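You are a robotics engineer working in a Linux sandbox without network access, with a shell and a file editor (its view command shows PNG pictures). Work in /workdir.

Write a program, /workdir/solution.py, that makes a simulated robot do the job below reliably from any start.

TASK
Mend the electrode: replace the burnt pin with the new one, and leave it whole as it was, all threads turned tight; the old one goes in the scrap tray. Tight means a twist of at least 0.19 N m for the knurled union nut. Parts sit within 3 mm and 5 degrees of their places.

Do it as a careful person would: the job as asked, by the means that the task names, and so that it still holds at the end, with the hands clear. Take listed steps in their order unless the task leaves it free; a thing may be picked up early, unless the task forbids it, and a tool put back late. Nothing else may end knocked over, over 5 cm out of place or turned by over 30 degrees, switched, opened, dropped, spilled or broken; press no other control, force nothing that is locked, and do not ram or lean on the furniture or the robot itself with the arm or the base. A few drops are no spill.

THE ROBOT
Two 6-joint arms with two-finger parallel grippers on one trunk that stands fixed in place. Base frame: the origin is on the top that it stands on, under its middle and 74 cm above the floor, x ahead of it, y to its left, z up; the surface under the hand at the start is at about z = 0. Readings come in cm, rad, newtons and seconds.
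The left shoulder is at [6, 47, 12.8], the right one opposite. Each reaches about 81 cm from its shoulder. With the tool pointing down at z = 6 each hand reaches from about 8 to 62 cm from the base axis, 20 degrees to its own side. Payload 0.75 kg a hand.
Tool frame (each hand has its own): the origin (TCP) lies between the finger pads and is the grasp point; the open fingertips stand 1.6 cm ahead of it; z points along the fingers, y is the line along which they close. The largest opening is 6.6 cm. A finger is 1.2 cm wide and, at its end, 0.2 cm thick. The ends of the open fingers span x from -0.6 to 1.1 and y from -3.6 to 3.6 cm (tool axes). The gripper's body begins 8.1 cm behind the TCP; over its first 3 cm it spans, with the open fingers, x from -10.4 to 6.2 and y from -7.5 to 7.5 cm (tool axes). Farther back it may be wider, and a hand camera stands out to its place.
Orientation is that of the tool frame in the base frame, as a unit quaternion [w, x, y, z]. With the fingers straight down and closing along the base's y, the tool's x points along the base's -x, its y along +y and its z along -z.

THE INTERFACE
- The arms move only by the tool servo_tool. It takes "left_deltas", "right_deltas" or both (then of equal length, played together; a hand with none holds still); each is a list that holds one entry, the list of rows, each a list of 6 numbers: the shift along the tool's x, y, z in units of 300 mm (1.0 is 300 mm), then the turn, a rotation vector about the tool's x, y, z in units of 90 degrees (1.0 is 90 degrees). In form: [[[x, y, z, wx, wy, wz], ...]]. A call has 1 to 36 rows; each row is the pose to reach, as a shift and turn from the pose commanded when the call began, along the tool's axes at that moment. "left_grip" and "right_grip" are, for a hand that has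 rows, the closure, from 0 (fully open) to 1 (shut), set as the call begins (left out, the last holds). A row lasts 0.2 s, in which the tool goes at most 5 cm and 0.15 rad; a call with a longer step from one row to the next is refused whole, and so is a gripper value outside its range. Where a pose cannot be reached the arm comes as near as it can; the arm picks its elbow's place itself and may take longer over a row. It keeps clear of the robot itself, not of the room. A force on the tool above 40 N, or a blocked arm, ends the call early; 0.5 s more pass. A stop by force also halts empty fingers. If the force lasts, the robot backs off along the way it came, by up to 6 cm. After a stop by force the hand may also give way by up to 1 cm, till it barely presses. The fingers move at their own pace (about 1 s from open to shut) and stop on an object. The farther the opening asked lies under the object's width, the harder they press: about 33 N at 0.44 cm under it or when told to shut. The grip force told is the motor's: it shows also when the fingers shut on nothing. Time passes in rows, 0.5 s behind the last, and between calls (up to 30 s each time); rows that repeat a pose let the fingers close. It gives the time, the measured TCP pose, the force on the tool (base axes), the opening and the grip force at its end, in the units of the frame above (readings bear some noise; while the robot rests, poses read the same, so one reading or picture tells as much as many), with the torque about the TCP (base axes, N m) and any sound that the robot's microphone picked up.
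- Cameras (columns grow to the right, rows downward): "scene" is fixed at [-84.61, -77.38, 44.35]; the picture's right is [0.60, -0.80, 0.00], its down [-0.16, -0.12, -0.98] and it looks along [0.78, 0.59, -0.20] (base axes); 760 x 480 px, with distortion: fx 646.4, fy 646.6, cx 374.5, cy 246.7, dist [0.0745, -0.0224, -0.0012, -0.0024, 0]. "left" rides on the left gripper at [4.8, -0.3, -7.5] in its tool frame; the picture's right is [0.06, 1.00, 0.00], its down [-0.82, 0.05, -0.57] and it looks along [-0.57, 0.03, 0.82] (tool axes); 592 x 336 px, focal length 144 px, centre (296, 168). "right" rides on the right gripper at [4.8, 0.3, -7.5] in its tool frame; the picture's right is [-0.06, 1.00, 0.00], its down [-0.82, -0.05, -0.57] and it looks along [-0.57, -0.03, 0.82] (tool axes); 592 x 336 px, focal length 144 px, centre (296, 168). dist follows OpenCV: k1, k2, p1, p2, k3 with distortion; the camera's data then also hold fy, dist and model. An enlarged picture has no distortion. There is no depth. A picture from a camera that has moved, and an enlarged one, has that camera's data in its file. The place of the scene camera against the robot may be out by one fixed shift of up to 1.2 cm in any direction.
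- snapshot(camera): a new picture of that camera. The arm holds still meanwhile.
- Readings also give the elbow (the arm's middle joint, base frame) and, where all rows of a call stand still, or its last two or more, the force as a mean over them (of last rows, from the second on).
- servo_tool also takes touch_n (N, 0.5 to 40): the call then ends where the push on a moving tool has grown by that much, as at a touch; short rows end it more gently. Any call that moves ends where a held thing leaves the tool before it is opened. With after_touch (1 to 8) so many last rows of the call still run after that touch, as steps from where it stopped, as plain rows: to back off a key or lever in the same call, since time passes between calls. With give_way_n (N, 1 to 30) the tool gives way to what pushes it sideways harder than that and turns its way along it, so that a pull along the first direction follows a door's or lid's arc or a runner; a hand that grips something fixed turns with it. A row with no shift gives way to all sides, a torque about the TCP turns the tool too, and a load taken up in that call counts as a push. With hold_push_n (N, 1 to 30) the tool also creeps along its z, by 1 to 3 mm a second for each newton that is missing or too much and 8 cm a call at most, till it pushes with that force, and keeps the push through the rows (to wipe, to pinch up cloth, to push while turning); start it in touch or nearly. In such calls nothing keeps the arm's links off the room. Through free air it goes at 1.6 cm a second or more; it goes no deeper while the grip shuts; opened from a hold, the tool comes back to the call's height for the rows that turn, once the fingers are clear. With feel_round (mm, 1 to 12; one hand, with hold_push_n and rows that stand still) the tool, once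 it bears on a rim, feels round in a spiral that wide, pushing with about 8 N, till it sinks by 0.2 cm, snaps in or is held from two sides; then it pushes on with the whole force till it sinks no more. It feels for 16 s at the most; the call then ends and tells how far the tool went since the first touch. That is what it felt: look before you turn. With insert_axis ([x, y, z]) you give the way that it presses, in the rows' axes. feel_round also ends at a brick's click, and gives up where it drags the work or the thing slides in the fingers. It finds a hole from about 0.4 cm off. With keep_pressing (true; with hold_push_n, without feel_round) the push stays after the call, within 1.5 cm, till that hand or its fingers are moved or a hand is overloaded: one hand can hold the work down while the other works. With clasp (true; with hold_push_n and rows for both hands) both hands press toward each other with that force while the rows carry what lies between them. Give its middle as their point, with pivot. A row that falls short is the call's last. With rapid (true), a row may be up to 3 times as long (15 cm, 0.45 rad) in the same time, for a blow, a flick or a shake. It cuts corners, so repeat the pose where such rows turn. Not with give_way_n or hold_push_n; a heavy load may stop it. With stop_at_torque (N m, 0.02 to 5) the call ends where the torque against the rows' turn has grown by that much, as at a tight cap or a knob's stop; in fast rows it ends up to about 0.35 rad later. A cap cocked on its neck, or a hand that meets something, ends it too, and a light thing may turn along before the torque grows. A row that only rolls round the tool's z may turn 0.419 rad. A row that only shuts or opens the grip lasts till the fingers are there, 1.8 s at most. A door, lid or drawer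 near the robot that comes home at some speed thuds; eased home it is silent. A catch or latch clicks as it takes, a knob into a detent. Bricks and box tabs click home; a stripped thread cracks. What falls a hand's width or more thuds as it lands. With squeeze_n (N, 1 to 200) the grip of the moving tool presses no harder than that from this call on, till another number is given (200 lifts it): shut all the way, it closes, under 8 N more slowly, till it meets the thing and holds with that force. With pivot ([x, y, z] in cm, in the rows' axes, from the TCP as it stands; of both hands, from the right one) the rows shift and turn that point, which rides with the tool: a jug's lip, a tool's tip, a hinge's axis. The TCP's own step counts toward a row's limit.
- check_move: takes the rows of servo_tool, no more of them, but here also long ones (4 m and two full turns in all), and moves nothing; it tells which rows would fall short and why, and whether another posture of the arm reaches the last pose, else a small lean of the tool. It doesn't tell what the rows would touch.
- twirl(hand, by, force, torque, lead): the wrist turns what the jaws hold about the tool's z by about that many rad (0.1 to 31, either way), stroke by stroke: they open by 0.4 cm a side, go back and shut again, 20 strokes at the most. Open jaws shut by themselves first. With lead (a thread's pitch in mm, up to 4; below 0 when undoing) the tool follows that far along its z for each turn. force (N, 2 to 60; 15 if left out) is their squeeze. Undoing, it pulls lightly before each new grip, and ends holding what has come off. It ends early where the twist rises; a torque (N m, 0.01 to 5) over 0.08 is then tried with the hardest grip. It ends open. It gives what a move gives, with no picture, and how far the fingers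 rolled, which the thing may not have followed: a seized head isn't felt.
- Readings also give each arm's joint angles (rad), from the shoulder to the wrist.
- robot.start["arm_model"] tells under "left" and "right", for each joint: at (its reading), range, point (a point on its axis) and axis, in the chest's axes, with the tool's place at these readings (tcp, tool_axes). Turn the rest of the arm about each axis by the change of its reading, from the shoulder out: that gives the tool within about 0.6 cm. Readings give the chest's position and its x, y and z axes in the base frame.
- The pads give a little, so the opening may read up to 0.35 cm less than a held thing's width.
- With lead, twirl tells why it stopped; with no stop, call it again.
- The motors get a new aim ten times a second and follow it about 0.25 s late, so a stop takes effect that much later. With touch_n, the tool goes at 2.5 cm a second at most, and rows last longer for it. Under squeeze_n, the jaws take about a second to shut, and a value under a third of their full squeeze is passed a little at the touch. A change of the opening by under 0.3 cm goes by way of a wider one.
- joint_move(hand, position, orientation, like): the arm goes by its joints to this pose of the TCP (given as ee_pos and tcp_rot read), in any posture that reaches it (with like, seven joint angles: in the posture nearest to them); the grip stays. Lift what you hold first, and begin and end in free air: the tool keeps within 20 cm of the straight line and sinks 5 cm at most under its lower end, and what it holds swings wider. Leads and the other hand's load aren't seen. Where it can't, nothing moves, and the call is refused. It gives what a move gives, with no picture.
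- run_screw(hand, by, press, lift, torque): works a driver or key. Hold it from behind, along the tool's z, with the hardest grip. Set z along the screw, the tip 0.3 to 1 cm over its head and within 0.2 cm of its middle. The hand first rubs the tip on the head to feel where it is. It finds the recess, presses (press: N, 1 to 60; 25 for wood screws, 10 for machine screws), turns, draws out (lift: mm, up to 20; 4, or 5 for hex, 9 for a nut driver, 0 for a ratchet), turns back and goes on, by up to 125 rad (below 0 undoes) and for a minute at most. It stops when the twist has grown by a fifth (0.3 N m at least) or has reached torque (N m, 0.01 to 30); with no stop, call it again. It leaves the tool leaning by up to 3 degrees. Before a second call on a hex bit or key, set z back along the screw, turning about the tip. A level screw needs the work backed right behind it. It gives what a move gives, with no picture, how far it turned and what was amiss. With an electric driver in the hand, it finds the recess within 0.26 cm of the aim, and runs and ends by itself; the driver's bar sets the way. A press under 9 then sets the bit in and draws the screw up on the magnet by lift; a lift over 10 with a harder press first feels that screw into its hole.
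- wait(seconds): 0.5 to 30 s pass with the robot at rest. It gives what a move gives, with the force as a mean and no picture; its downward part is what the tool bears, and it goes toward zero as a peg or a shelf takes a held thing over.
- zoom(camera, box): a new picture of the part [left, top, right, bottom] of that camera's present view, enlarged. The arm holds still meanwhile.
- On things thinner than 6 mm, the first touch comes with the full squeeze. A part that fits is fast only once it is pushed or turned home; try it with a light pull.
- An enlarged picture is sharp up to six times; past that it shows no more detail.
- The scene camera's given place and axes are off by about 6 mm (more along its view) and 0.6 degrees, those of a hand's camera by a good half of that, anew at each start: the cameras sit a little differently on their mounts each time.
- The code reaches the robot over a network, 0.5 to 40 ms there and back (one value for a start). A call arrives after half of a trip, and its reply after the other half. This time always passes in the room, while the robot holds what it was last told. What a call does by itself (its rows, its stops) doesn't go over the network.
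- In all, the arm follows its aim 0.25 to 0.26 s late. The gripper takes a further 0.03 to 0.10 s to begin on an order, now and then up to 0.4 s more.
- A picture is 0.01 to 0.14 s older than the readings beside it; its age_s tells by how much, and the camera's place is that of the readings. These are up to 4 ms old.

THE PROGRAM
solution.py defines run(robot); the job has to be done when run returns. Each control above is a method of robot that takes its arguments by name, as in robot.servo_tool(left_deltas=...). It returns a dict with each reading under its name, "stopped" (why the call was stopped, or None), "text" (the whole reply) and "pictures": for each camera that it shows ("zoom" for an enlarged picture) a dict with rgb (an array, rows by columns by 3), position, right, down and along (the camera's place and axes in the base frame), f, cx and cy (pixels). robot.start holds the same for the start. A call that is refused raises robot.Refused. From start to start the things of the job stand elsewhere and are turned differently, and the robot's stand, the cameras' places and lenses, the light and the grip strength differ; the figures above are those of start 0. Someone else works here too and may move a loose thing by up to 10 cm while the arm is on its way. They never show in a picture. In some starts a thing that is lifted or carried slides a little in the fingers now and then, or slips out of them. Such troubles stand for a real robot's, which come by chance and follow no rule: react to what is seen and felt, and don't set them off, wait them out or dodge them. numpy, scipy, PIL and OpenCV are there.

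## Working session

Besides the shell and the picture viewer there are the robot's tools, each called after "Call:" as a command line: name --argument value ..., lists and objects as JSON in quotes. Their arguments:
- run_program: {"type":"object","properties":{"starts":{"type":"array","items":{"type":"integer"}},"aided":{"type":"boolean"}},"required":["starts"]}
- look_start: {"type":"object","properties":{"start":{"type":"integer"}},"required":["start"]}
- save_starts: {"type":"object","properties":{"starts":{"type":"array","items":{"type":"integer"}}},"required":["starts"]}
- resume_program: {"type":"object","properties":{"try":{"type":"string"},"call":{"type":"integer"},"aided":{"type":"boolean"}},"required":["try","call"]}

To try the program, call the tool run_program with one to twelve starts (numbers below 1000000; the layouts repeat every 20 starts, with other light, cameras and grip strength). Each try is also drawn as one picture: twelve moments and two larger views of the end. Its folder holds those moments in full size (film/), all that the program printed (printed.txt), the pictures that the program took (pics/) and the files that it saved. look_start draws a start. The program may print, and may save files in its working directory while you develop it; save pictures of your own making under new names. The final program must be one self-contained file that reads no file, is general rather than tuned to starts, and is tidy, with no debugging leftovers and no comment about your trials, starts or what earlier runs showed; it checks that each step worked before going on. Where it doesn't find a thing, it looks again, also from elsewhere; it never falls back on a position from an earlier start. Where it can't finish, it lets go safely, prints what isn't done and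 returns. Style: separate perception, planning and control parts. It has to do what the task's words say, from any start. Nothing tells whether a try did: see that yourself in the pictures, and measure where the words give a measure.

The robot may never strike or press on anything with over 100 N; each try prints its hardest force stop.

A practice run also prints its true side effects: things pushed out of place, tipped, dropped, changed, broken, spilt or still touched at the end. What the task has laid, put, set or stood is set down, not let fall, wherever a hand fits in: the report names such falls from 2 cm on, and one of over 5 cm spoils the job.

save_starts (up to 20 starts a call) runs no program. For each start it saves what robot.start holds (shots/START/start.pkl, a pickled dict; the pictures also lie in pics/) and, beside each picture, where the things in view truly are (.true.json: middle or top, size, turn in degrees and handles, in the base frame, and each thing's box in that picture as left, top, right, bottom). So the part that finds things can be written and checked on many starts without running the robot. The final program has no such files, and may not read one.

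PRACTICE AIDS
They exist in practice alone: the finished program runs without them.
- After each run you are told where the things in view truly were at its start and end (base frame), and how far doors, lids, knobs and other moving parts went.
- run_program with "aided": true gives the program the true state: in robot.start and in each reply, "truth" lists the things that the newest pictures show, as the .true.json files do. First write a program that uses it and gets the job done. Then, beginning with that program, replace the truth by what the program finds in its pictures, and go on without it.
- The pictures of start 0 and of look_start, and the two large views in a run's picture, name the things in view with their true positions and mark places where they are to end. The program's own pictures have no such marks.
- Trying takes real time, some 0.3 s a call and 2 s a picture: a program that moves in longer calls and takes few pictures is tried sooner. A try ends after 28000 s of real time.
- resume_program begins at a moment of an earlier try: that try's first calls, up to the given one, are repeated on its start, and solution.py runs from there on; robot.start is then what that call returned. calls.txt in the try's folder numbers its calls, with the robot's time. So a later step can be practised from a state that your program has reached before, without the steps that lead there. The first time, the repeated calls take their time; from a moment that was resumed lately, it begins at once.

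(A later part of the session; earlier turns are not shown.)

View /tmp/m1.png

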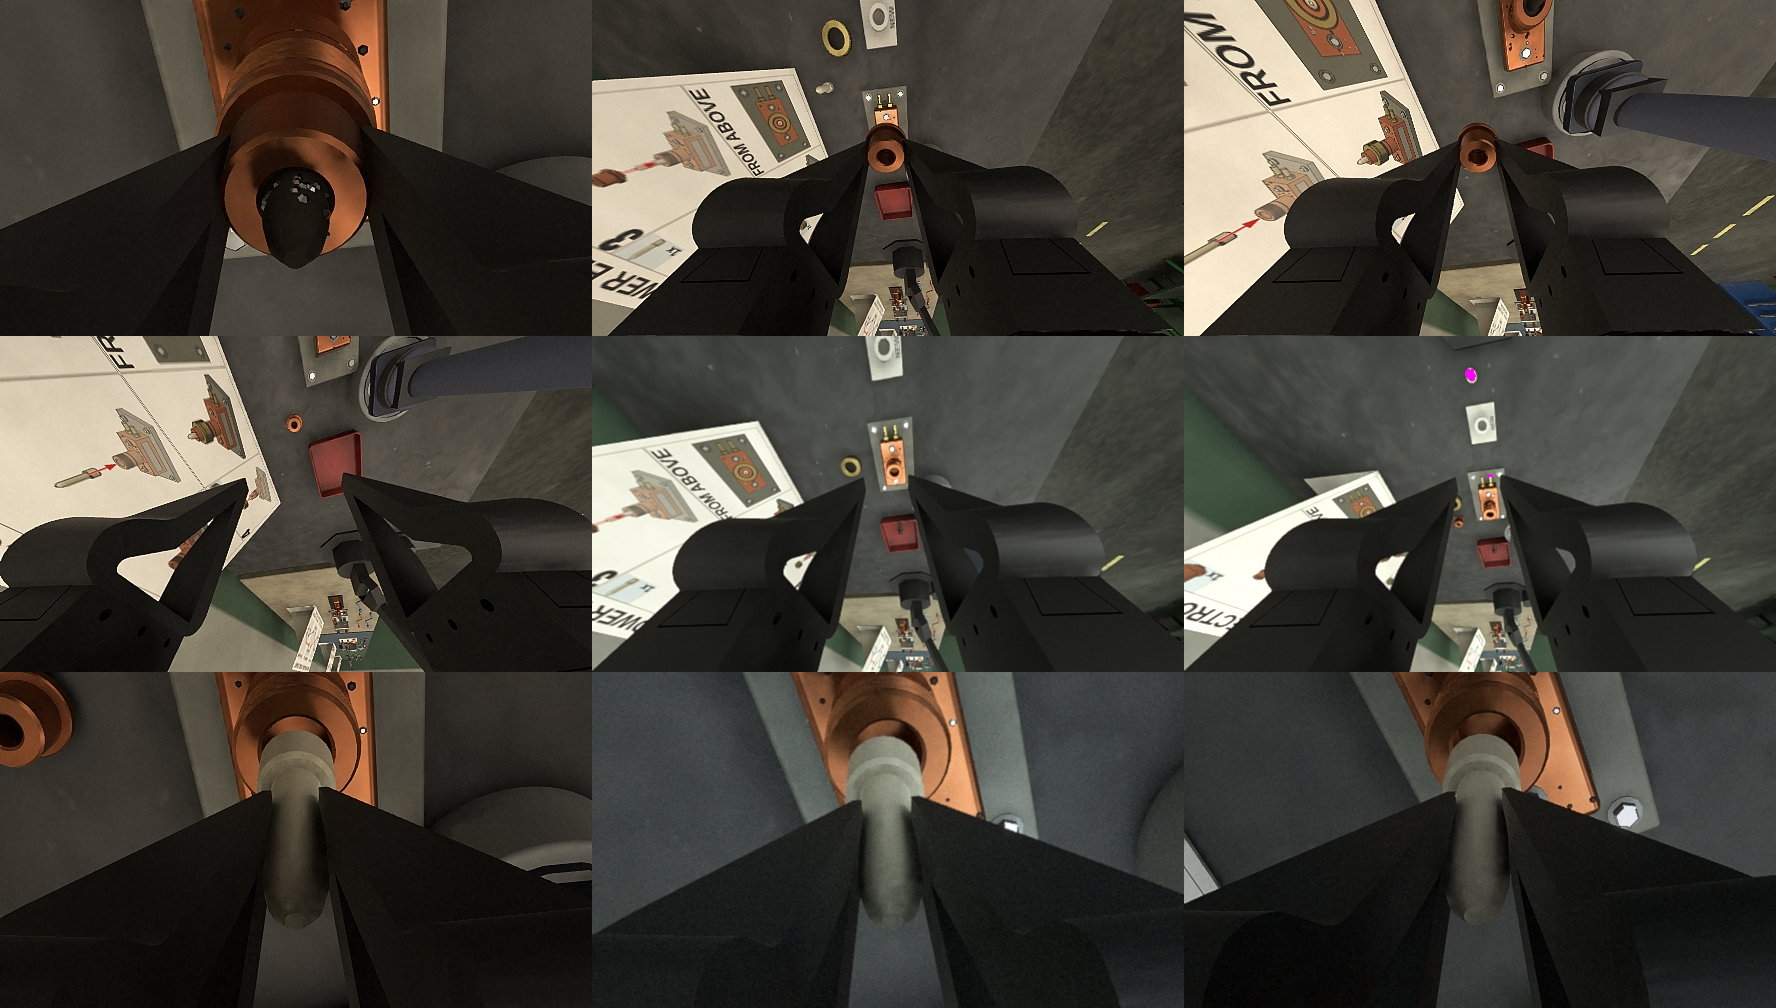

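```bash
cd /workdir && wc -l src/* dev/*.py dev/*.sh && cat src/00_head.py src/10_geometry.py src/20_edges.py
```

```text
     7 src/00_head.py
   133 src/10_geometry.py
   180 src/20_edges.py
    56 src/30_models.py
    84 src/32_parts.py
   200 src/35_finding.py
    82 src/40_calibration.py
   135 src/50_planning.py
   165 src/60_arm.py
   111 src/70_eye.py
   392 src/80_job.py
    19 src/90_run.py
    58 dev/dbg.py
    21 dev/e1.py
    21 dev/e2.py
    19 dev/e3.py
    48 dev/explib.py
    16 dev/kin.py
    23 dev/lib.py
    10 dev/mont.py
    12 dev/pick.py
     8 dev/sheet.py
  1622 dev/sol_019.py
     6 dev/sub.py
     8 dev/t1.py
    20 dev/t10.py
     5 dev/t11.py
    30 dev/t12.py
    15 dev/t13.py
    13 dev/t2.py
    41 dev/t3.py
    37 dev/t4.py
    31 dev/t5.py
    11 dev/t6.py
     9 dev/t7.py
    10 dev/t8.py
    24 dev/t9.py
   124 dev/vis0.py
    14 dev/x0.py
    24 dev/x1.py
    18 dev/x2.py
    37 dev/x3.py
    20 dev/x4.py
    47 dev/x5.py
    25 dev/x6.py
    13 dev/x7.py
    29 dev/x8.py
    21 dev/x9.py
     2 dev/build.sh
     2 dev/mk.sh
  4058 total
"""Mends the nut welder's lower electrode: nut off, head off, burnt pin out, and back with the new pin."""

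from dataclasses import dataclass

import cv2
import numpy as np
from scipy.spatial.transform import Rotation


# --------------------------------------------------------------------------------------------------
# Geometry
# --------------------------------------------------------------------------------------------------

inv = np.linalg.inv
norm = np.linalg.norm
UP = np.array([0.0, 0.0, 1.0])


def unit(v):
    return np.asarray(v, float) / (norm(v) + 1e-12)


def rotation(rotvec):
    return cv2.Rodrigues(np.asarray(rotvec, float))[0]


def rotvec_of(R):
    return Rotation.from_matrix(R).as_rotvec()


def pose(position=(0, 0, 0), R=np.eye(3)):
    T = np.eye(4)
    T[:3, :3], T[:3, 3] = R, position
    return T


def twist(x):
    """The pose for a shift x[:3] and a rotation vector x[3:]."""
    return pose(x[:3], rotation(x[3:6]))


def untwist(T):
    return np.r_[T[:3, 3], rotvec_of(T[:3, :3])]


def apply(T, points):
    return np.asarray(points, float) @ T[:3, :3].T + T[:3, 3]


def shifted(T, shift):
    return pose(T[:3, 3] + shift, T[:3, :3])


def difference(A, B):
    """Shift and rotation vector, in the outer frame, that lead from A to B."""
    return np.r_[B[:3, 3] - A[:3, 3], rotvec_of(B[:3, :3] @ A[:3, :3].T)]


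def between(A, B, share):
    d = difference(A, B) * share
    return pose(A[:3, 3] + d[:3], rotation(d[3:]) @ A[:3, :3])


def turn_onto(a, b):
    """The smallest rotation that takes direction a to direction b."""
    axis = np.cross(unit(a), unit(b))
    if norm(axis) < 1e-9 and np.dot(a, b) < 0:
        return rotation(np.pi * unit(np.cross(a, (0.6, 0.8, 0.1))))
    return rotation(unit(axis) * np.arctan2(norm(axis), unit(a) @ unit(b)))


def angle_between(a, b):
    return np.degrees(np.arccos(np.clip(unit(a) @ unit(b), -1, 1)))


def heading_of(v):
    return np.degrees(np.arctan2(v[1], v[0]))


def direction(heading):
    return np.array([np.cos(np.radians(heading)), np.sin(np.radians(heading)), 0.0])


def wrap(degrees):
    return (degrees + 180.0) % 360.0 - 180.0


def hand_down(position, heading, lean=0.0):
    """Tool pose with the fingers down, the camera facing the heading and the tips leant that way."""
    R = rotation(UP * np.radians(heading)) @ rotation((0, -np.radians(lean), 0)) @ np.diag([-1.0, 1, -1])
    return pose(position, R)


class Kinematics:
    """The arm as its maker describes it: six joints, in the base frame."""

    JOINTS = [0, 1, 3, 4, 5, 6]

    def __init__(self, model, chest):
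        self.at = np.array(model["at"])[self.JOINTS]
        self.limits = np.array(model["range"])[self.JOINTS]
        self.points = apply(chest, np.array(model["point"])[self.JOINTS])
        self.axes = np.array([chest[:3, :3] @ unit(model["axis"][j]) for j in self.JOINTS])
        u, _, v = np.linalg.svd(np.array(model["tool_axes"]).T)
        self.tool = chest @ pose(model["tcp"], u @ v)
        self.shoulder, elbow, wrist = self.points[[1, 2, 4]]
        self.reach = norm(elbow - self.shoulder) + norm(wrist - elbow)
        self.hand_length = norm(self.tool[:3, 3] - wrist)

    def chain(self, q):
        """Tool pose, and each joint's point and axis."""
        T, points, axes = np.eye(4), [], []
        for point, axis, angle in zip(self.points, self.axes, q - self.at):
            points.append(apply(T, point))
            axes.append(T[:3, :3] @ axis)
            R = rotation(axis * angle)
            T = T @ pose(point - R @ point, R)
        return T @ self.tool, np.array(points), np.array(axes)

    def forward(self, q):
        return self.chain(q)[0]

    def allows(self, q, margin=0.06):
        return q is not None and bool(np.all((q > self.limits[:, 0] + margin) & (q < self.limits[:, 1] - margin)))

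    def jacobian(self, q):
        T, points, axes = self.chain(q)
        return np.vstack([np.cross(axes, T[:3, 3] - points).T, axes.T])

    def inverse(self, T, seed):
        """The joint angles near the seed that reach T, or None."""
        q, weight = np.array(seed, float), np.array([1, 1, 1, 20, 20, 20.0])
        for _ in range(60):
            error = difference(self.forward(q), T) * weight
            if norm(error) < 1e-4:
                return np.r_[q[:5], (q[5] + np.pi) % (2 * np.pi) - np.pi]
            J = self.jacobian(q) * weight[:, None]
            step = np.linalg.solve(J.T @ J + 1e-2 * np.eye(6), J.T @ error)
            q += step * min(1.0, 0.3 / np.abs(step).max())
        return None


# --------------------------------------------------------------------------------------------------
# Perception: pictures, and fitting outlines to their edges
# --------------------------------------------------------------------------------------------------

# What the inside of an outline has more of than its outside: brightness, redness, yellowness.
BRIGHT, DARK, RED, GREY, YELLOW, ANY = (1, 0, 0), (-1, 0, 0), (0, 1, 0), (0, -1, 0), (0, 0, 1), (0, 0, 0)


class Picture:
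    """A picture with its pinhole data. Reported is the camera's pose as the robot gives it; camera is
    its true pose in the bench frame, and table the tones of the bare table, once these are known."""

    def __init__(self, data):
        self.rgb = np.asarray(data["rgb"])[..., :3]
        self.height, self.width = self.rgb.shape[:2]
        self.f, self.centre = float(data["f"]), np.array([data["cx"], data["cy"]]) - 0.5
        u, _, v = np.linalg.svd(np.array([data["right"], data["down"], data["along"]], float).T)
        self.reported = pose(data["position"], u @ v)
        log = np.log(cv2.GaussianBlur(self.rgb.astype(np.float32), (0, 0), 0.8) + 12)
        self.tones = np.dstack([log.mean(2), 2 * (log[..., 0] - log[..., 1]), log[..., 1] - log[..., 2]])
        self.masked = np.zeros((self.height, self.width), np.uint8)
        self.camera, self.table = self.reported, None

    def project(self, points):
        """Pixels of points given in the camera's frame."""
        return points[..., :2] / np.maximum(points[..., 2:], 0.1) * self.f + self.centre

    def rays(self, pixels):
        flat = (np.asarray(pixels, float) - self.centre) / self.f
        return np.concatenate([flat, np.ones_like(flat[..., :1])], -1)

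    def on_level(self, pixels, height):
        """Where the pixels' rays meet a level plane."""
        rays = self.rays(pixels) @ self.camera[:3, :3].T
        return self.camera[:3, 3] + rays * (height - self.camera[2, 3]) / np.minimum(rays[..., 2:], -1e-3)

    def pixels_of(self, points):
        """Pixels of points given in the bench frame."""
        return self.project(apply(inv(self.camera), points))

    def sample(self, pixels, image=None):
        grid = np.asarray(pixels, np.float32)
        return cv2.remap(self.tones if image is None else image, grid[..., 0], grid[..., 1],
                         cv2.INTER_LINEAR, borderMode=cv2.BORDER_REPLICATE)

    def shows(self, pixels):
        x, y = np.round(np.clip(pixels, -9, 9999)).astype(int).T
        inside = (x > 2) & (x < self.width - 3) & (y > 2) & (y < self.height - 3)
        inside[inside] = self.masked[y[inside], x[inside]] == 0
        return inside

    def mask(self, points, margin=4):
        """Keeps the fits off whatever these points (camera frame) enclose."""
        hull = cv2.convexHull(np.round(self.project(points)).astype(np.int32))
        cv2.fillConvexPoly(self.masked, hull, 1)
        cv2.polylines(self.masked, [hull], True, 1, 2 * margin)


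# An outline is an array of rows: point, tangent, outward direction, contrast (three numbers each).

def segment(a, b, outward, contrast, count):
    a, b = np.array(a, float), np.array(b, float)
    points = a + np.linspace(0.08, 0.92, count)[:, None] * (b - a)
    return np.c_[points, np.tile(np.r_[unit(b - a), outward, contrast], (count, 1))]


def circle(radius, z, contrast, count=40, centre=(0, 0)):
    angle = (np.arange(count) + 0.5) * 2 * np.pi / count
    x, y, zero = np.cos(angle), np.sin(angle), np.zeros(count)
    return np.c_[radius * x + centre[0], radius * y + centre[1], zero + z, -y, x, zero, x, y, zero,
                 np.tile(contrast, (count, 1))]


def behind_cylinders(points, eye, cylinders):
    """Which points the upright cylinders (radius, foot, top) round the z axis hide from the eye."""
    hidden, way = np.zeros(len(points), bool), eye - points
    rise = np.where(np.abs(way[:, 2]) < 1e-6, 1e-6, way[:, 2])
    nearest = -(points[:, :2] * way[:, :2]).sum(1) / ((way[:, :2] ** 2).sum(1) + 1e-9)
    for radius, foot, top in cylinders:
        first, last = np.sort(np.clip((np.array([[foot], [top]]) - points[:, 2]) / rise, 0, 1), axis=0)
        closest = points[:, :2] + np.clip(nearest, first, last)[:, None] * way[:, :2]
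        hidden |= (norm(closest, axis=1) < radius) & (last - first > 1e-4)
    return hidden


def behind_box(points, eye, low, high):
    way = eye - points + 1e-9
    a, b = (np.array(low) - points) / way, (np.array(high) - points) / way
    return np.maximum(np.minimum(a, b).max(1), 1e-4) < np.maximum(a, b).min(1)


def project_outline(picture, T, outline):
    """Pixels and outward normals of an outline whose frame has the pose T in the camera's."""
    pixels, ahead, out = (picture.project(apply(T, outline[:, :3] + 0.01 * step))
                          for step in (0, outline[:, 3:6], outline[:, 6:9]))
    tangent = ahead - pixels
    normal = np.c_[-tangent[:, 1], tangent[:, 0]] / (norm(tangent, axis=1)[:, None] + 1e-12)
    return pixels, normal * np.where((normal * (out - pixels)).sum(1) < 0, -1, 1)[:, None]


def find_edges(picture, pixels, normals, contrast, reach):
    """The clearest edge of the right contrast within reach along each normal, and where there is one."""
    steps = np.arange(-reach - 2.0, reach + 3.0)
    across = pixels[:, None] + steps[None, :, None] * normals[:, None]
    tangent = np.c_[normals[:, 1], -normals[:, 0]][:, None]
    profile = sum(picture.sample(across + k * tangent) for k in (-1.5, 0, 1.5)) / 3
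    slope = (profile[:, :-2] - profile[:, 2:]) / 2
    signed = np.abs(contrast).sum(1)[:, None] > 0
    strength = np.where(signed, (slope * contrast[:, None]).sum(2), norm(slope, axis=2))
    before, middle, after, steps = strength[:, :-2], strength[:, 1:-1], strength[:, 2:], steps[2:-2]
    merit = np.minimum(middle, 0.12) * np.exp(-0.5 * (steps / (0.7 * reach)) ** 2)
    merit[(middle < before) | (middle <= after) | (middle < 0.015)] = 0
    best = (np.arange(len(pixels)), merit.argmax(1))
    bend = np.minimum(before[best] - 2 * middle[best] + after[best], -1e-6)
    offset = steps[best[1]] + np.clip(0.5 * (before[best] - after[best]) / bend, -0.5, 0.5)
    return pixels + offset[:, None] * normals, merit[best] > 0


def visible_outline(picture, T, model):
    outline = model(inv(T)[:3, 3])
    pixels, normals = project_outline(picture, T, outline)
    shown = picture.shows(pixels)
    return outline[shown], pixels[shown], normals[shown]


def slide_outline(picture, T, model, reach, variants=(np.eye(4),)):
    """Coarse search: turns the view of a model, in its variants, to where its outline meets most edges."""
    tones = cv2.GaussianBlur(picture.tones, (0, 0), 1.5) * np.float32(1 / 8)
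    slopes = [np.pad(cv2.Sobel(tones, -1, dx, 1 - dx) * (picture.masked == 0)[..., None],
                     ((reach, reach), (reach, reach), (0, 0))) for dx in (1, 0)]
    best = (-np.inf, T)
    for variant in variants:
        outline, pixels, normals = visible_outline(picture, T @ variant, model)
        score = np.zeros((reach + 1, reach + 1))
        for (x, y), normal, contrast in zip(np.round(pixels).astype(int), normals, outline[:, 9:]):
            window = np.s_[y:y + 2 * reach + 1:2, x:x + 2 * reach + 1:2]
            slope = slopes[0][window] * normal[0] + slopes[1][window] * normal[1]
            score += np.clip(-slope @ contrast if contrast.any() else norm(slope, axis=2) - 0.01, -0.03, 0.03)
        if len(outline) and score.max() > best[0]:
            row, column = np.unravel_index(score.argmax(), score.shape)
            middle = pixels.mean(0)
            turn = turn_onto(picture.rays(middle), picture.rays(middle + 2 * np.array([column, row]) - reach))
            best = (score.max(), pose(R=turn) @ T @ variant)
    return best[1]


@dataclass
class Fit:
    """A model's pose in the camera's frame, how well the edges fix it, and the share of them found."""
    T: np.ndarray
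    information: np.ndarray
    share: float
    count: int


def fit_outline(picture, T, model, spread, reaches=(10, 6, 4, 3), expected=None):
    """Fits a model's pose to the edges. It stays near the expected pose within the spread (cm, rad)."""
    expected = T if expected is None else expected
    prior, information, share, count = np.diag(np.asarray(spread, float) ** -2), np.zeros((6, 6)), 0.0, 0
    for reach in reaches:
        outline, pixels, normals = visible_outline(picture, T, model)
        if len(outline) < 8:
            return Fit(T, np.zeros((6, 6)), 0.0, 0)
        edges, found = find_edges(picture, pixels, normals, outline[:, 9:], reach)
        points, edges, normals = outline[found, :3], edges[found], normals[found]
        for _ in range(4):
            seen = apply(T, points)
            miss = ((picture.project(seen) - edges) * normals).sum(1)
            pull = np.c_[normals, -(normals * seen[:, :2]).sum(1) / seen[:, 2]] * (picture.f / seen[:, 2:])
            pull = pull @ T[:3, :3]
            J = np.c_[pull, np.cross(points, pull)]
            weight = 1 / (1 + (miss / (0.25 * reach)) ** 2)
            information = J.T @ (J * weight[:, None])
            gradient = J.T @ (weight * miss) + prior @ untwist(inv(expected) @ T)
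            T = T @ twist(-np.linalg.solve(information + prior, gradient))
        count = int((np.abs(miss) < np.maximum(1.0, 0.06 * picture.f / seen[:, 2])).sum())
        share = count / len(outline)
    return Fit(T, information, share, count)
```

```bash
cd /workdir && cat src/30_models.py src/32_parts.py src/35_finding.py
```

```text
# --------------------------------------------------------------------------------------------------
# Perception: what the things look like
# --------------------------------------------------------------------------------------------------

def finger_outline(opening):
    """Both fingertips in the tool's frame."""
    rows = []
    for side in (-1, 1):
        near, far = (np.array([x, side * (opening / 2 - 0.02), 1.6]) for x in (0.86, -0.145))
        outer = near + (0, side * 0.16, 0)
        rows += [segment(near, far, (0, -side, 0), DARK, 10),
                 segment(far, far + (-0.72, side * 0.21, -2), (0, -side, 0), DARK, 12),
                 segment(outer, outer + (0.37, side * 0.94, -2), (1, 0, 0), DARK, 12)]
    return np.vstack(rows)


def finger_hulls(opening):
    """For each finger, points in the tool's frame that enclose it."""
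    shape = np.array([[0.9, -0.05, 1.65], [-0.2, -0.05, 1.65], [0.9, 0.25, 1.65], [1.7, 2.6, -3.0],
                      [-1.9, 0.3, -3.0], [1.7, 9.0, -3.0], [-3.0, 0.3, -7.0], [0.0, 9.0, -7.0]])
    return [(shape + (0, opening / 2, 0)) * (1, side, 1) for side in (-1, 1)]


def top_outline(half, top, bevel, eye, contrast, count, near_sides):
    """The upper edges of a box with bevelled edges; those of the sides that face the eye only on request."""
    rows = [np.zeros((0, 12))]
    for axis in (0, 1):
        for side in (-1, 1):
            outward, along = side * np.eye(3)[axis], np.eye(3)[1 - axis] * (half[1 - axis] - bevel)
            middle = outward * (half[axis] - bevel) + (0, 0, top - bevel)
            if near_sides or side * eye[axis] < half[axis]:
                rim = unit(np.cross(along, eye - middle))
                middle = middle + bevel * (rim * np.sign(rim @ outward) if side * eye[axis] < half[axis] else outward)
                rows.append(segment(middle - along, middle + along, outward, contrast, count))
    return np.vstack(rows)


def welder_outline(eye):
    plate = top_outline((4.2, 7.5), 1.0, 0.17, eye, BRIGHT, 24, True)
    block = top_outline((2.16, 4.45), 3.98, 0.07, eye, RED, 24, False)
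    washers = np.vstack([circle(0.642, 4.07, GREY, 16, (0, y)) for y in (-3.19, 3.19)])
    way = eye - washers[:, :3]
    rows = np.vstack([plate, block, washers[(washers[:, 6:9] * way).sum(1) > -0.35 * way[:, 2]]])
    points = rows[:, :3]
    hidden = behind_cylinders(points, eye, [(1.6, 4, 7), (2.25, 6.7, 9.3), (1.3, 8, 9.7), (0.7, 9, 11.2)])
    hidden |= behind_box(points, eye, (-2.05, -4.35, 1.1), (2.05, 4.35, 3.9))
    hidden |= behind_box(points, eye, (-1.5, -7.2, 1.8), (1.5, -4.6, 3.1))
    return rows[~hidden]


def assembled_outline(eye):
    nut, head = circle(2.044, 8.64, ANY), circle(1.198, 9.62, ANY, 32)
    rows = np.vstack([nut[nut[:, 6:9] @ eye < 0], head])
    return np.vstack([welder_outline(eye), rows[~behind_cylinders(rows[:, :3], eye, [(1.15, 8, 9.6), (0.7, 9, 11.2)])]])


class Part:
    """A turned part. Its frame has the origin in the middle of its foot, and z along its axis.

    The profile runs from the inside of the foot outward and up. The face is the profile's line whose
    rim stands out against its darker neighbours, and rests are the tilts at which the part can lie.
    The hand holds it with the tool's origin at grip above the foot, and the fingers then read
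    the width. Seat is the height of its foot in the welder.
    """

    CELL = 0.02

    def __init__(self, name, colour, contrast, profile, face, rests, grip, width, seat):
        self.name, self.colour, self.contrast, self.face = name, colour, contrast, face
        self.rests, self.grip, self.width, self.seat = rests, grip, width, seat
        self.profile = np.array(profile, float)
        self.radius, self.height = self.profile.max(0)
        section = np.zeros((int(self.height / self.CELL) + 9, int(self.radius / self.CELL) + 9), np.uint8)
        cv2.fillPoly(section, [np.round(self.profile / self.CELL + (0, 4)).astype(np.int32)], 1)
        self.section = cv2.erode(section, np.ones((5, 5), np.uint8))

    def at_rest(self, middle, tilt, heading, level=0.0):
        """Its pose when it lies on a level with its middle over a place."""
        R = rotation(UP * np.radians(heading)) @ rotation((0, np.radians(tilt), 0))
        foot = np.asarray(middle, float) - R[:, 2] * self.height / 2
        foot[2] = level + (self.profile @ (abs(R[2, 0]), -R[2, 2])).max()
        return pose(foot, R)

    def middle(self, P):
        return apply(P, UP * self.height / 2)

    def hull(self):
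        return np.vstack([circle(self.radius + 0.1, z, ANY, 12)[:, :3] for z in (-0.6, self.height)])

    def silhouette(self, picture, P):
        rims = [circle(radius, z, ANY, 20)[:, :3] for radius, z in self.profile[1:-1]]
        pixels = np.round(np.clip(picture.pixels_of(apply(P, rims)), -2000, 2000) * 4).astype(np.int32)
        image = np.zeros_like(picture.masked)
        for pair in zip(pixels, pixels[1:]):
            cv2.fillConvexPoly(image, cv2.convexHull(np.vstack(pair)), 1, cv2.LINE_8, 2)
        return (image > 0) & (picture.masked == 0)

    def hides(self, points, eye):
        way = (eye - points) / norm(eye - points, axis=1)[:, None]
        march = points[:, None] + np.arange(0.1, 6.0, 0.1)[None, :, None] * way[:, None]
        rows = np.clip(np.round(march[..., 2] / self.CELL).astype(int) + 4, 0, len(self.section) - 1)
        columns = np.minimum((norm(march[..., :2], axis=2) / self.CELL).astype(int), self.section.shape[1] - 1)
        return self.section[rows, columns].any(1)

    def outline(self, eye):
        lines = np.roll(self.profile, -1, 0) - self.profile
        normals = np.c_[lines[:, 1], -lines[:, 0]] / norm(lines, axis=1)[:, None]
        rows = []
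        for k, (radius, z) in enumerate(self.profile):
            if radius > 0 and lines[k - 1] @ normals[k] > 0:
                rim = circle(radius, z, self.contrast, int(16 + 16 * radius))
                before, after = (rim[:, 6:9] * n[0] + UP * n[1] for n in (normals[k - 1], normals[k]))
                facing = [((eye - rim[:, :3]) * n).sum(1) > 0 for n in (before, after)]
                rim[:, 6:9] = before + after
                rows.append(rim[facing[0] != facing[1]])
                if self.face in (k, k - 1):
                    rim[:, 6:] = np.c_[after if self.face == k - 1 else before, np.tile(BRIGHT, (len(rim), 1))]
                    rows.append(rim[facing[0] & facing[1]])
            if normals[k, 0] > 0.5 and lines[k, 1] > 0.25:
                cosine = (radius - normals[k, 1] * (eye[2] - z) / normals[k, 0]) / (norm(eye[:2]) + 1e-9)
                for side in (-1, 1) if abs(cosine) < 1 else ():
                    out = direction(heading_of(eye) + side * np.degrees(np.arccos(cosine)))
                    ends = [out * r + UP * height for r, height in (self.profile[k], self.profile[k] + lines[k])]
                    rows.append(segment(*ends, out, self.contrast, int(2 + 5 * lines[k, 1])))
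        rows = np.vstack(rows)
        return rows[~self.hides(rows[:, :3], eye)]


NUT_PROFILE = [(1.55, 0), (2.01, 0), (2.1, 0.1), (2.1, 1.92), (1.29, 1.95)]
HEAD_PROFILE = [(0.55, 0), (0.72, 0), (0.8, 0.08), (0.8, 0.5), (1.5, 0.5), (1.5, 0.93), (1.2, 1), (1.2, 2.62),
                (1.13, 2.7), (0.58, 2.7)]
PIN_PROFILE = [(0, 0), (0.76, 0), (0.82, 0.06), (0.82, 1.45), (0.5, 1.6), (0.5, 4.85), (0.4, 5.3), (0.17, 5.75),
               (0, 5.75)]

NUT = Part("union nut", "brass", (0.1, 0, 1), NUT_PROFILE, 3, (0, 90, 180), grip=1.9, width=4.03, seat=6.7)
HEAD = Part("electrode head", "copper", (0.1, 0.7, 0.5), HEAD_PROFILE, 8, (0, 100, 180), grip=2.9, width=2.22, seat=7.0)
NEW_PIN = Part("new pin", "cream", (0.7, 0, 1.5), PIN_PROFILE, 7, (0, 95), grip=4.4, width=0.87, seat=5.5)
BURNT_PIN = Part("burnt pin", "black", DARK, PIN_PROFILE, None, (0, 95), grip=4.6, width=0.87, seat=5.5)


# --------------------------------------------------------------------------------------------------
# Perception: finding things by their colour and shape
# --------------------------------------------------------------------------------------------------

def disc(radius):
    return cv2.getStructuringElement(cv2.MORPH_ELLIPSE, (2 * int(radius) + 1,) * 2)


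def table_tones(picture):
    """The tones of the bare table, from a wide picture taken from high above it."""
    steps = np.linspace(-20, 20, 41)
    below = picture.camera[:3, 3] * (1, 1, 0) + np.array([(x, y, 0) for x in steps for y in steps])
    pixels = picture.pixels_of(below)
    return np.median(picture.sample(pixels[picture.shows(pixels)][None])[0], axis=0)


def colour_mask(picture, colour):
    tones = cv2.GaussianBlur(picture.tones, (0, 0), 1.2) if colour == "table" else picture.tones
    bright, red, yellow = np.moveaxis(tones - picture.table, 2, 0)
    strength, hue = np.hypot(red, yellow), np.degrees(np.arctan2(yellow, red))
    if colour == "brass":
        mask = (strength > 0.2) & (hue > 45) & (hue < 85)
    elif colour == "copper":
        mask = (strength > 0.3) & (hue > 11) & (hue < 40)
    elif colour == "metal":
        mask = (strength > 0.25) & (hue > 11) & (hue < 85)
    elif colour == "red":
        mask = (strength > 0.45) & (np.abs(hue) < 10)
    elif colour == "cream":
        mask = (yellow > 0.07) & (red > 0.025) & (bright > -0.1) & (cv2.dilate(np.uint8(strength > 0.24), disc(2)) == 0)
    else:
        mask = (strength < 0.06) & (bright < 0.5) & (bright > -0.6)
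    return np.uint8(mask & (picture.masked == 0))


@dataclass
class Blob:
    """A patch of one colour: its points on a level plane, their middle and its area (cm2)."""
    mask: np.ndarray
    points: np.ndarray
    place: np.ndarray
    area: float


def blobs(picture, colour, height, least_area):
    mask = cv2.morphologyEx(colour_mask(picture, colour), cv2.MORPH_CLOSE, disc(1))
    found = []
    for contour in cv2.findContours(mask, cv2.RETR_EXTERNAL, cv2.CHAIN_APPROX_SIMPLE)[0]:
        if cv2.contourArea(contour) < 6:
            continue
        filled = cv2.drawContours(np.zeros_like(mask), [contour], 0, 1, -1) > 0
        pixels = np.argwhere(filled)[:, ::-1]
        place = picture.on_level(pixels.mean(0), height)
        seen = apply(inv(picture.camera), place)
        area = len(pixels) * (seen[2] / picture.f) ** 2 * seen[2] / norm(seen)
        if area > least_area and norm(seen) < 80:
            found.append(Blob(filled, picture.on_level(pixels, height), place, area))
    return found


def colour_share(picture, colour, points):
    """How many of those points that the picture shows have the colour."""
    pixels = picture.pixels_of(points)
    x, y = np.round(pixels[picture.shows(pixels)]).astype(int).T
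    return colour_mask(picture, colour)[y, x].mean() if len(x) else 0.0


def bare_share(picture, place, radius):
    """How much of a ring round a place shows bare table."""
    return colour_share(picture, "table", circle(radius, 0, ANY, 60, place)[:, :3])


def welder_candidates(picture):
    """Places and headings of what could be the welder, the likeliest first."""
    found = []
    for blob in blobs(picture, "metal", 5.0, 15):
        bare = bare_share(picture, blob.place, 10.0)
        if blob.area < 110 and bare > 0.5:
            long_side = np.linalg.eigh(np.cov(blob.points[:, :2].T))[1][:, 1]
            found.append((bare ** 3 * min(blob.area, 35), blob.place, wrap(2 * (heading_of(long_side) - 90)) / 2))
    return [(place, heading) for _, place, heading in sorted(found, key=lambda item: -item[0])]


def tray_place(picture):
    """The middle of the scrap tray and whether all of it shows, or None."""
    found = blobs(picture, "red", 2.0, 25)
    if not found:
        return None
    tray = max(found, key=lambda blob: blob.area)
    middle, size, _ = cv2.minAreaRect(np.float32(tray.points[:, :2]))
    return np.r_[middle, 0.0], min(size) > 10.1 and max(size) > 13.3


def tray_contents(picture):
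    """The area (cm2) that things cover inside the scrap tray."""
    found = blobs(picture, "red", 0.5, 25)
    if not found:
        return 0.0
    tray = max(found, key=lambda blob: blob.area)
    inside = cv2.fillConvexPoly(np.zeros_like(picture.masked), cv2.convexHull(np.argwhere(tray.mask)[:, ::-1]), 1)
    covered = cv2.erode(inside, disc(4)) & (1 - colour_mask(picture, "red")) & (picture.masked == 0)
    return tray.area * cv2.morphologyEx(covered, cv2.MORPH_OPEN, disc(2)).sum() / tray.mask.sum()


def on_welder(place):
    return (np.abs(place[0]) < 4.6) & (np.abs(place[1]) < 8.0)


def part_candidates(picture, part):
    """Blobs that have a part's colour and about its size."""
    largest = 2.6 * part.radius * max(part.height, 2 * part.radius) + 2
    return [blob for blob in blobs(picture, part.colour, part.height / 2, 0.9 * part.radius ** 2)
            if blob.area < largest and bare_share(picture, blob.place, part.radius + 3.0) > 0.3]


@dataclass
class Sighting:
    """A part's pose in the bench frame, the tilt at which it rests, and how well the picture agrees."""
    pose: np.ndarray
    tilt: float
    merit: float


def fit_at_rest(picture, part, P):
    """Slides and turns a resting part's pose onto the edges. Returns it with the share of edges found."""
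    upward = np.abs(P[2, :3])
    spread = np.r_[0.5 - 0.4 * upward, 0.005 + 0.2 * upward]
    fit = fit_outline(picture, inv(picture.camera) @ P, part.outline, spread, (8, 5, 4, 3))
    return picture.camera @ fit.T, fit.share


def followed_pose(picture, part, P):
    """The pose of a part that is expected to rest within a centimetre of P, or None."""
    reach = 2 * int(0.5 * picture.f / norm(picture.camera[:3, 3] - P[:3, 3]))
    slid = picture.camera @ slide_outline(picture, inv(picture.camera) @ P, part.outline, reach)
    middle = picture.on_level(picture.pixels_of(part.middle(slid)), part.middle(P)[2])
    P, share = fit_at_rest(picture, part, shifted(P, middle - part.middle(P)))
    shape = part.silhouette(picture, P)
    coloured = colour_mask(picture, part.colour)[shape].mean() if shape.any() else 0.0
    debug("follow", part.name, P[:3, 3], share, coloured)
    return P if share > 0.55 and coloured > 0.15 else None


def resting_pose(picture, part, blob):
    """The way of lying on the table that explains a blob best."""
    def overlap(P):
        shape = part.silhouette(picture, P)
        return (shape & blob.mask).sum() / (shape | blob.mask).sum()

    def centred(tilt, heading):
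        P = part.at_rest(blob.place, tilt, heading)
        for _ in range(2):
            shape = np.argwhere(part.silhouette(picture, P))[:, ::-1]
            if len(shape):
                P = shifted(P, blob.place - picture.on_level(shape.mean(0), blob.place[2]))
        return P

    sightings = []
    for tilt in part.rests:
        P = max((centred(tilt, heading) for heading in (range(0, 360, 20) if 0 < tilt < 180 else [0])), key=overlap)
        P, share = fit_at_rest(picture, part, P)
        sightings.append(Sighting(P, tilt, overlap(P) * (0.5 + 0.5 * share)))
    debug("   rests", [(s.tilt, round(float(s.merit), 2)) for s in sightings])
    return max(sightings, key=lambda sighting: sighting.merit)


class TableMap:
    """How far each place on the table lies from any thing, and from tall things, by the latest pictures."""

    CELL, HALF = 0.5, 45

    def __init__(self):
        steps = np.arange(-self.HALF, self.HALF + 0.01, self.CELL)
        self.shape = (len(steps), len(steps))
        self.places = np.stack(np.meshgrid(steps, steps, 0.0, indexing="ij"), -1).reshape(-1, 3)
        self.bare, self.taken = np.zeros((2, len(self.places)), np.uint8)
        self.room, self.room_from_tall = np.zeros((2, len(self.places)))

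    def add(self, picture):
        pixels, seen = picture.pixels_of(self.places), apply(inv(picture.camera), self.places)
        shown = picture.shows(pixels) & (seen[:, 2] > 1) & (norm(seen, axis=1) < 2.2 * picture.camera[2, 3])
        x, y = np.round(pixels[shown]).astype(int).T
        self.bare[shown] = cv2.medianBlur(colour_mask(picture, "table"), 3)[y, x]
        self.taken[shown] = 1 - self.bare[shown]
        self.bare[on_welder(self.places.T)] = 0
        bulky = cv2.morphologyEx(self.taken.reshape(self.shape), cv2.MORPH_CLOSE, disc(2))
        bulky = cv2.morphologyEx(bulky, cv2.MORPH_OPEN, disc(6))
        _, labels, stats, _ = cv2.connectedComponentsWithStats(bulky)
        sizes = np.maximum(stats[:, cv2.CC_STAT_WIDTH], stats[:, cv2.CC_STAT_HEIGHT]) * self.CELL
        tall = bulky & (sizes[labels] > 22) & (labels != labels.ravel()[self.index((0, 0))])
        bare, inside, outside = (cv2.distanceTransform(mask.reshape(self.shape), cv2.DIST_L2, 5).ravel() * self.CELL
                                 for mask in (self.bare, tall, 1 - tall))
        self.room, self.room_from_tall = bare, np.minimum(outside, 99) - inside

    def index(self, points):
        cells = np.round((np.asarray(points)[..., :2] + self.HALF) / self.CELL).astype(int)
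        cells = np.clip(cells, 0, self.shape[0] - 1)
        return cells[..., 0] * self.shape[0] + cells[..., 1]
```

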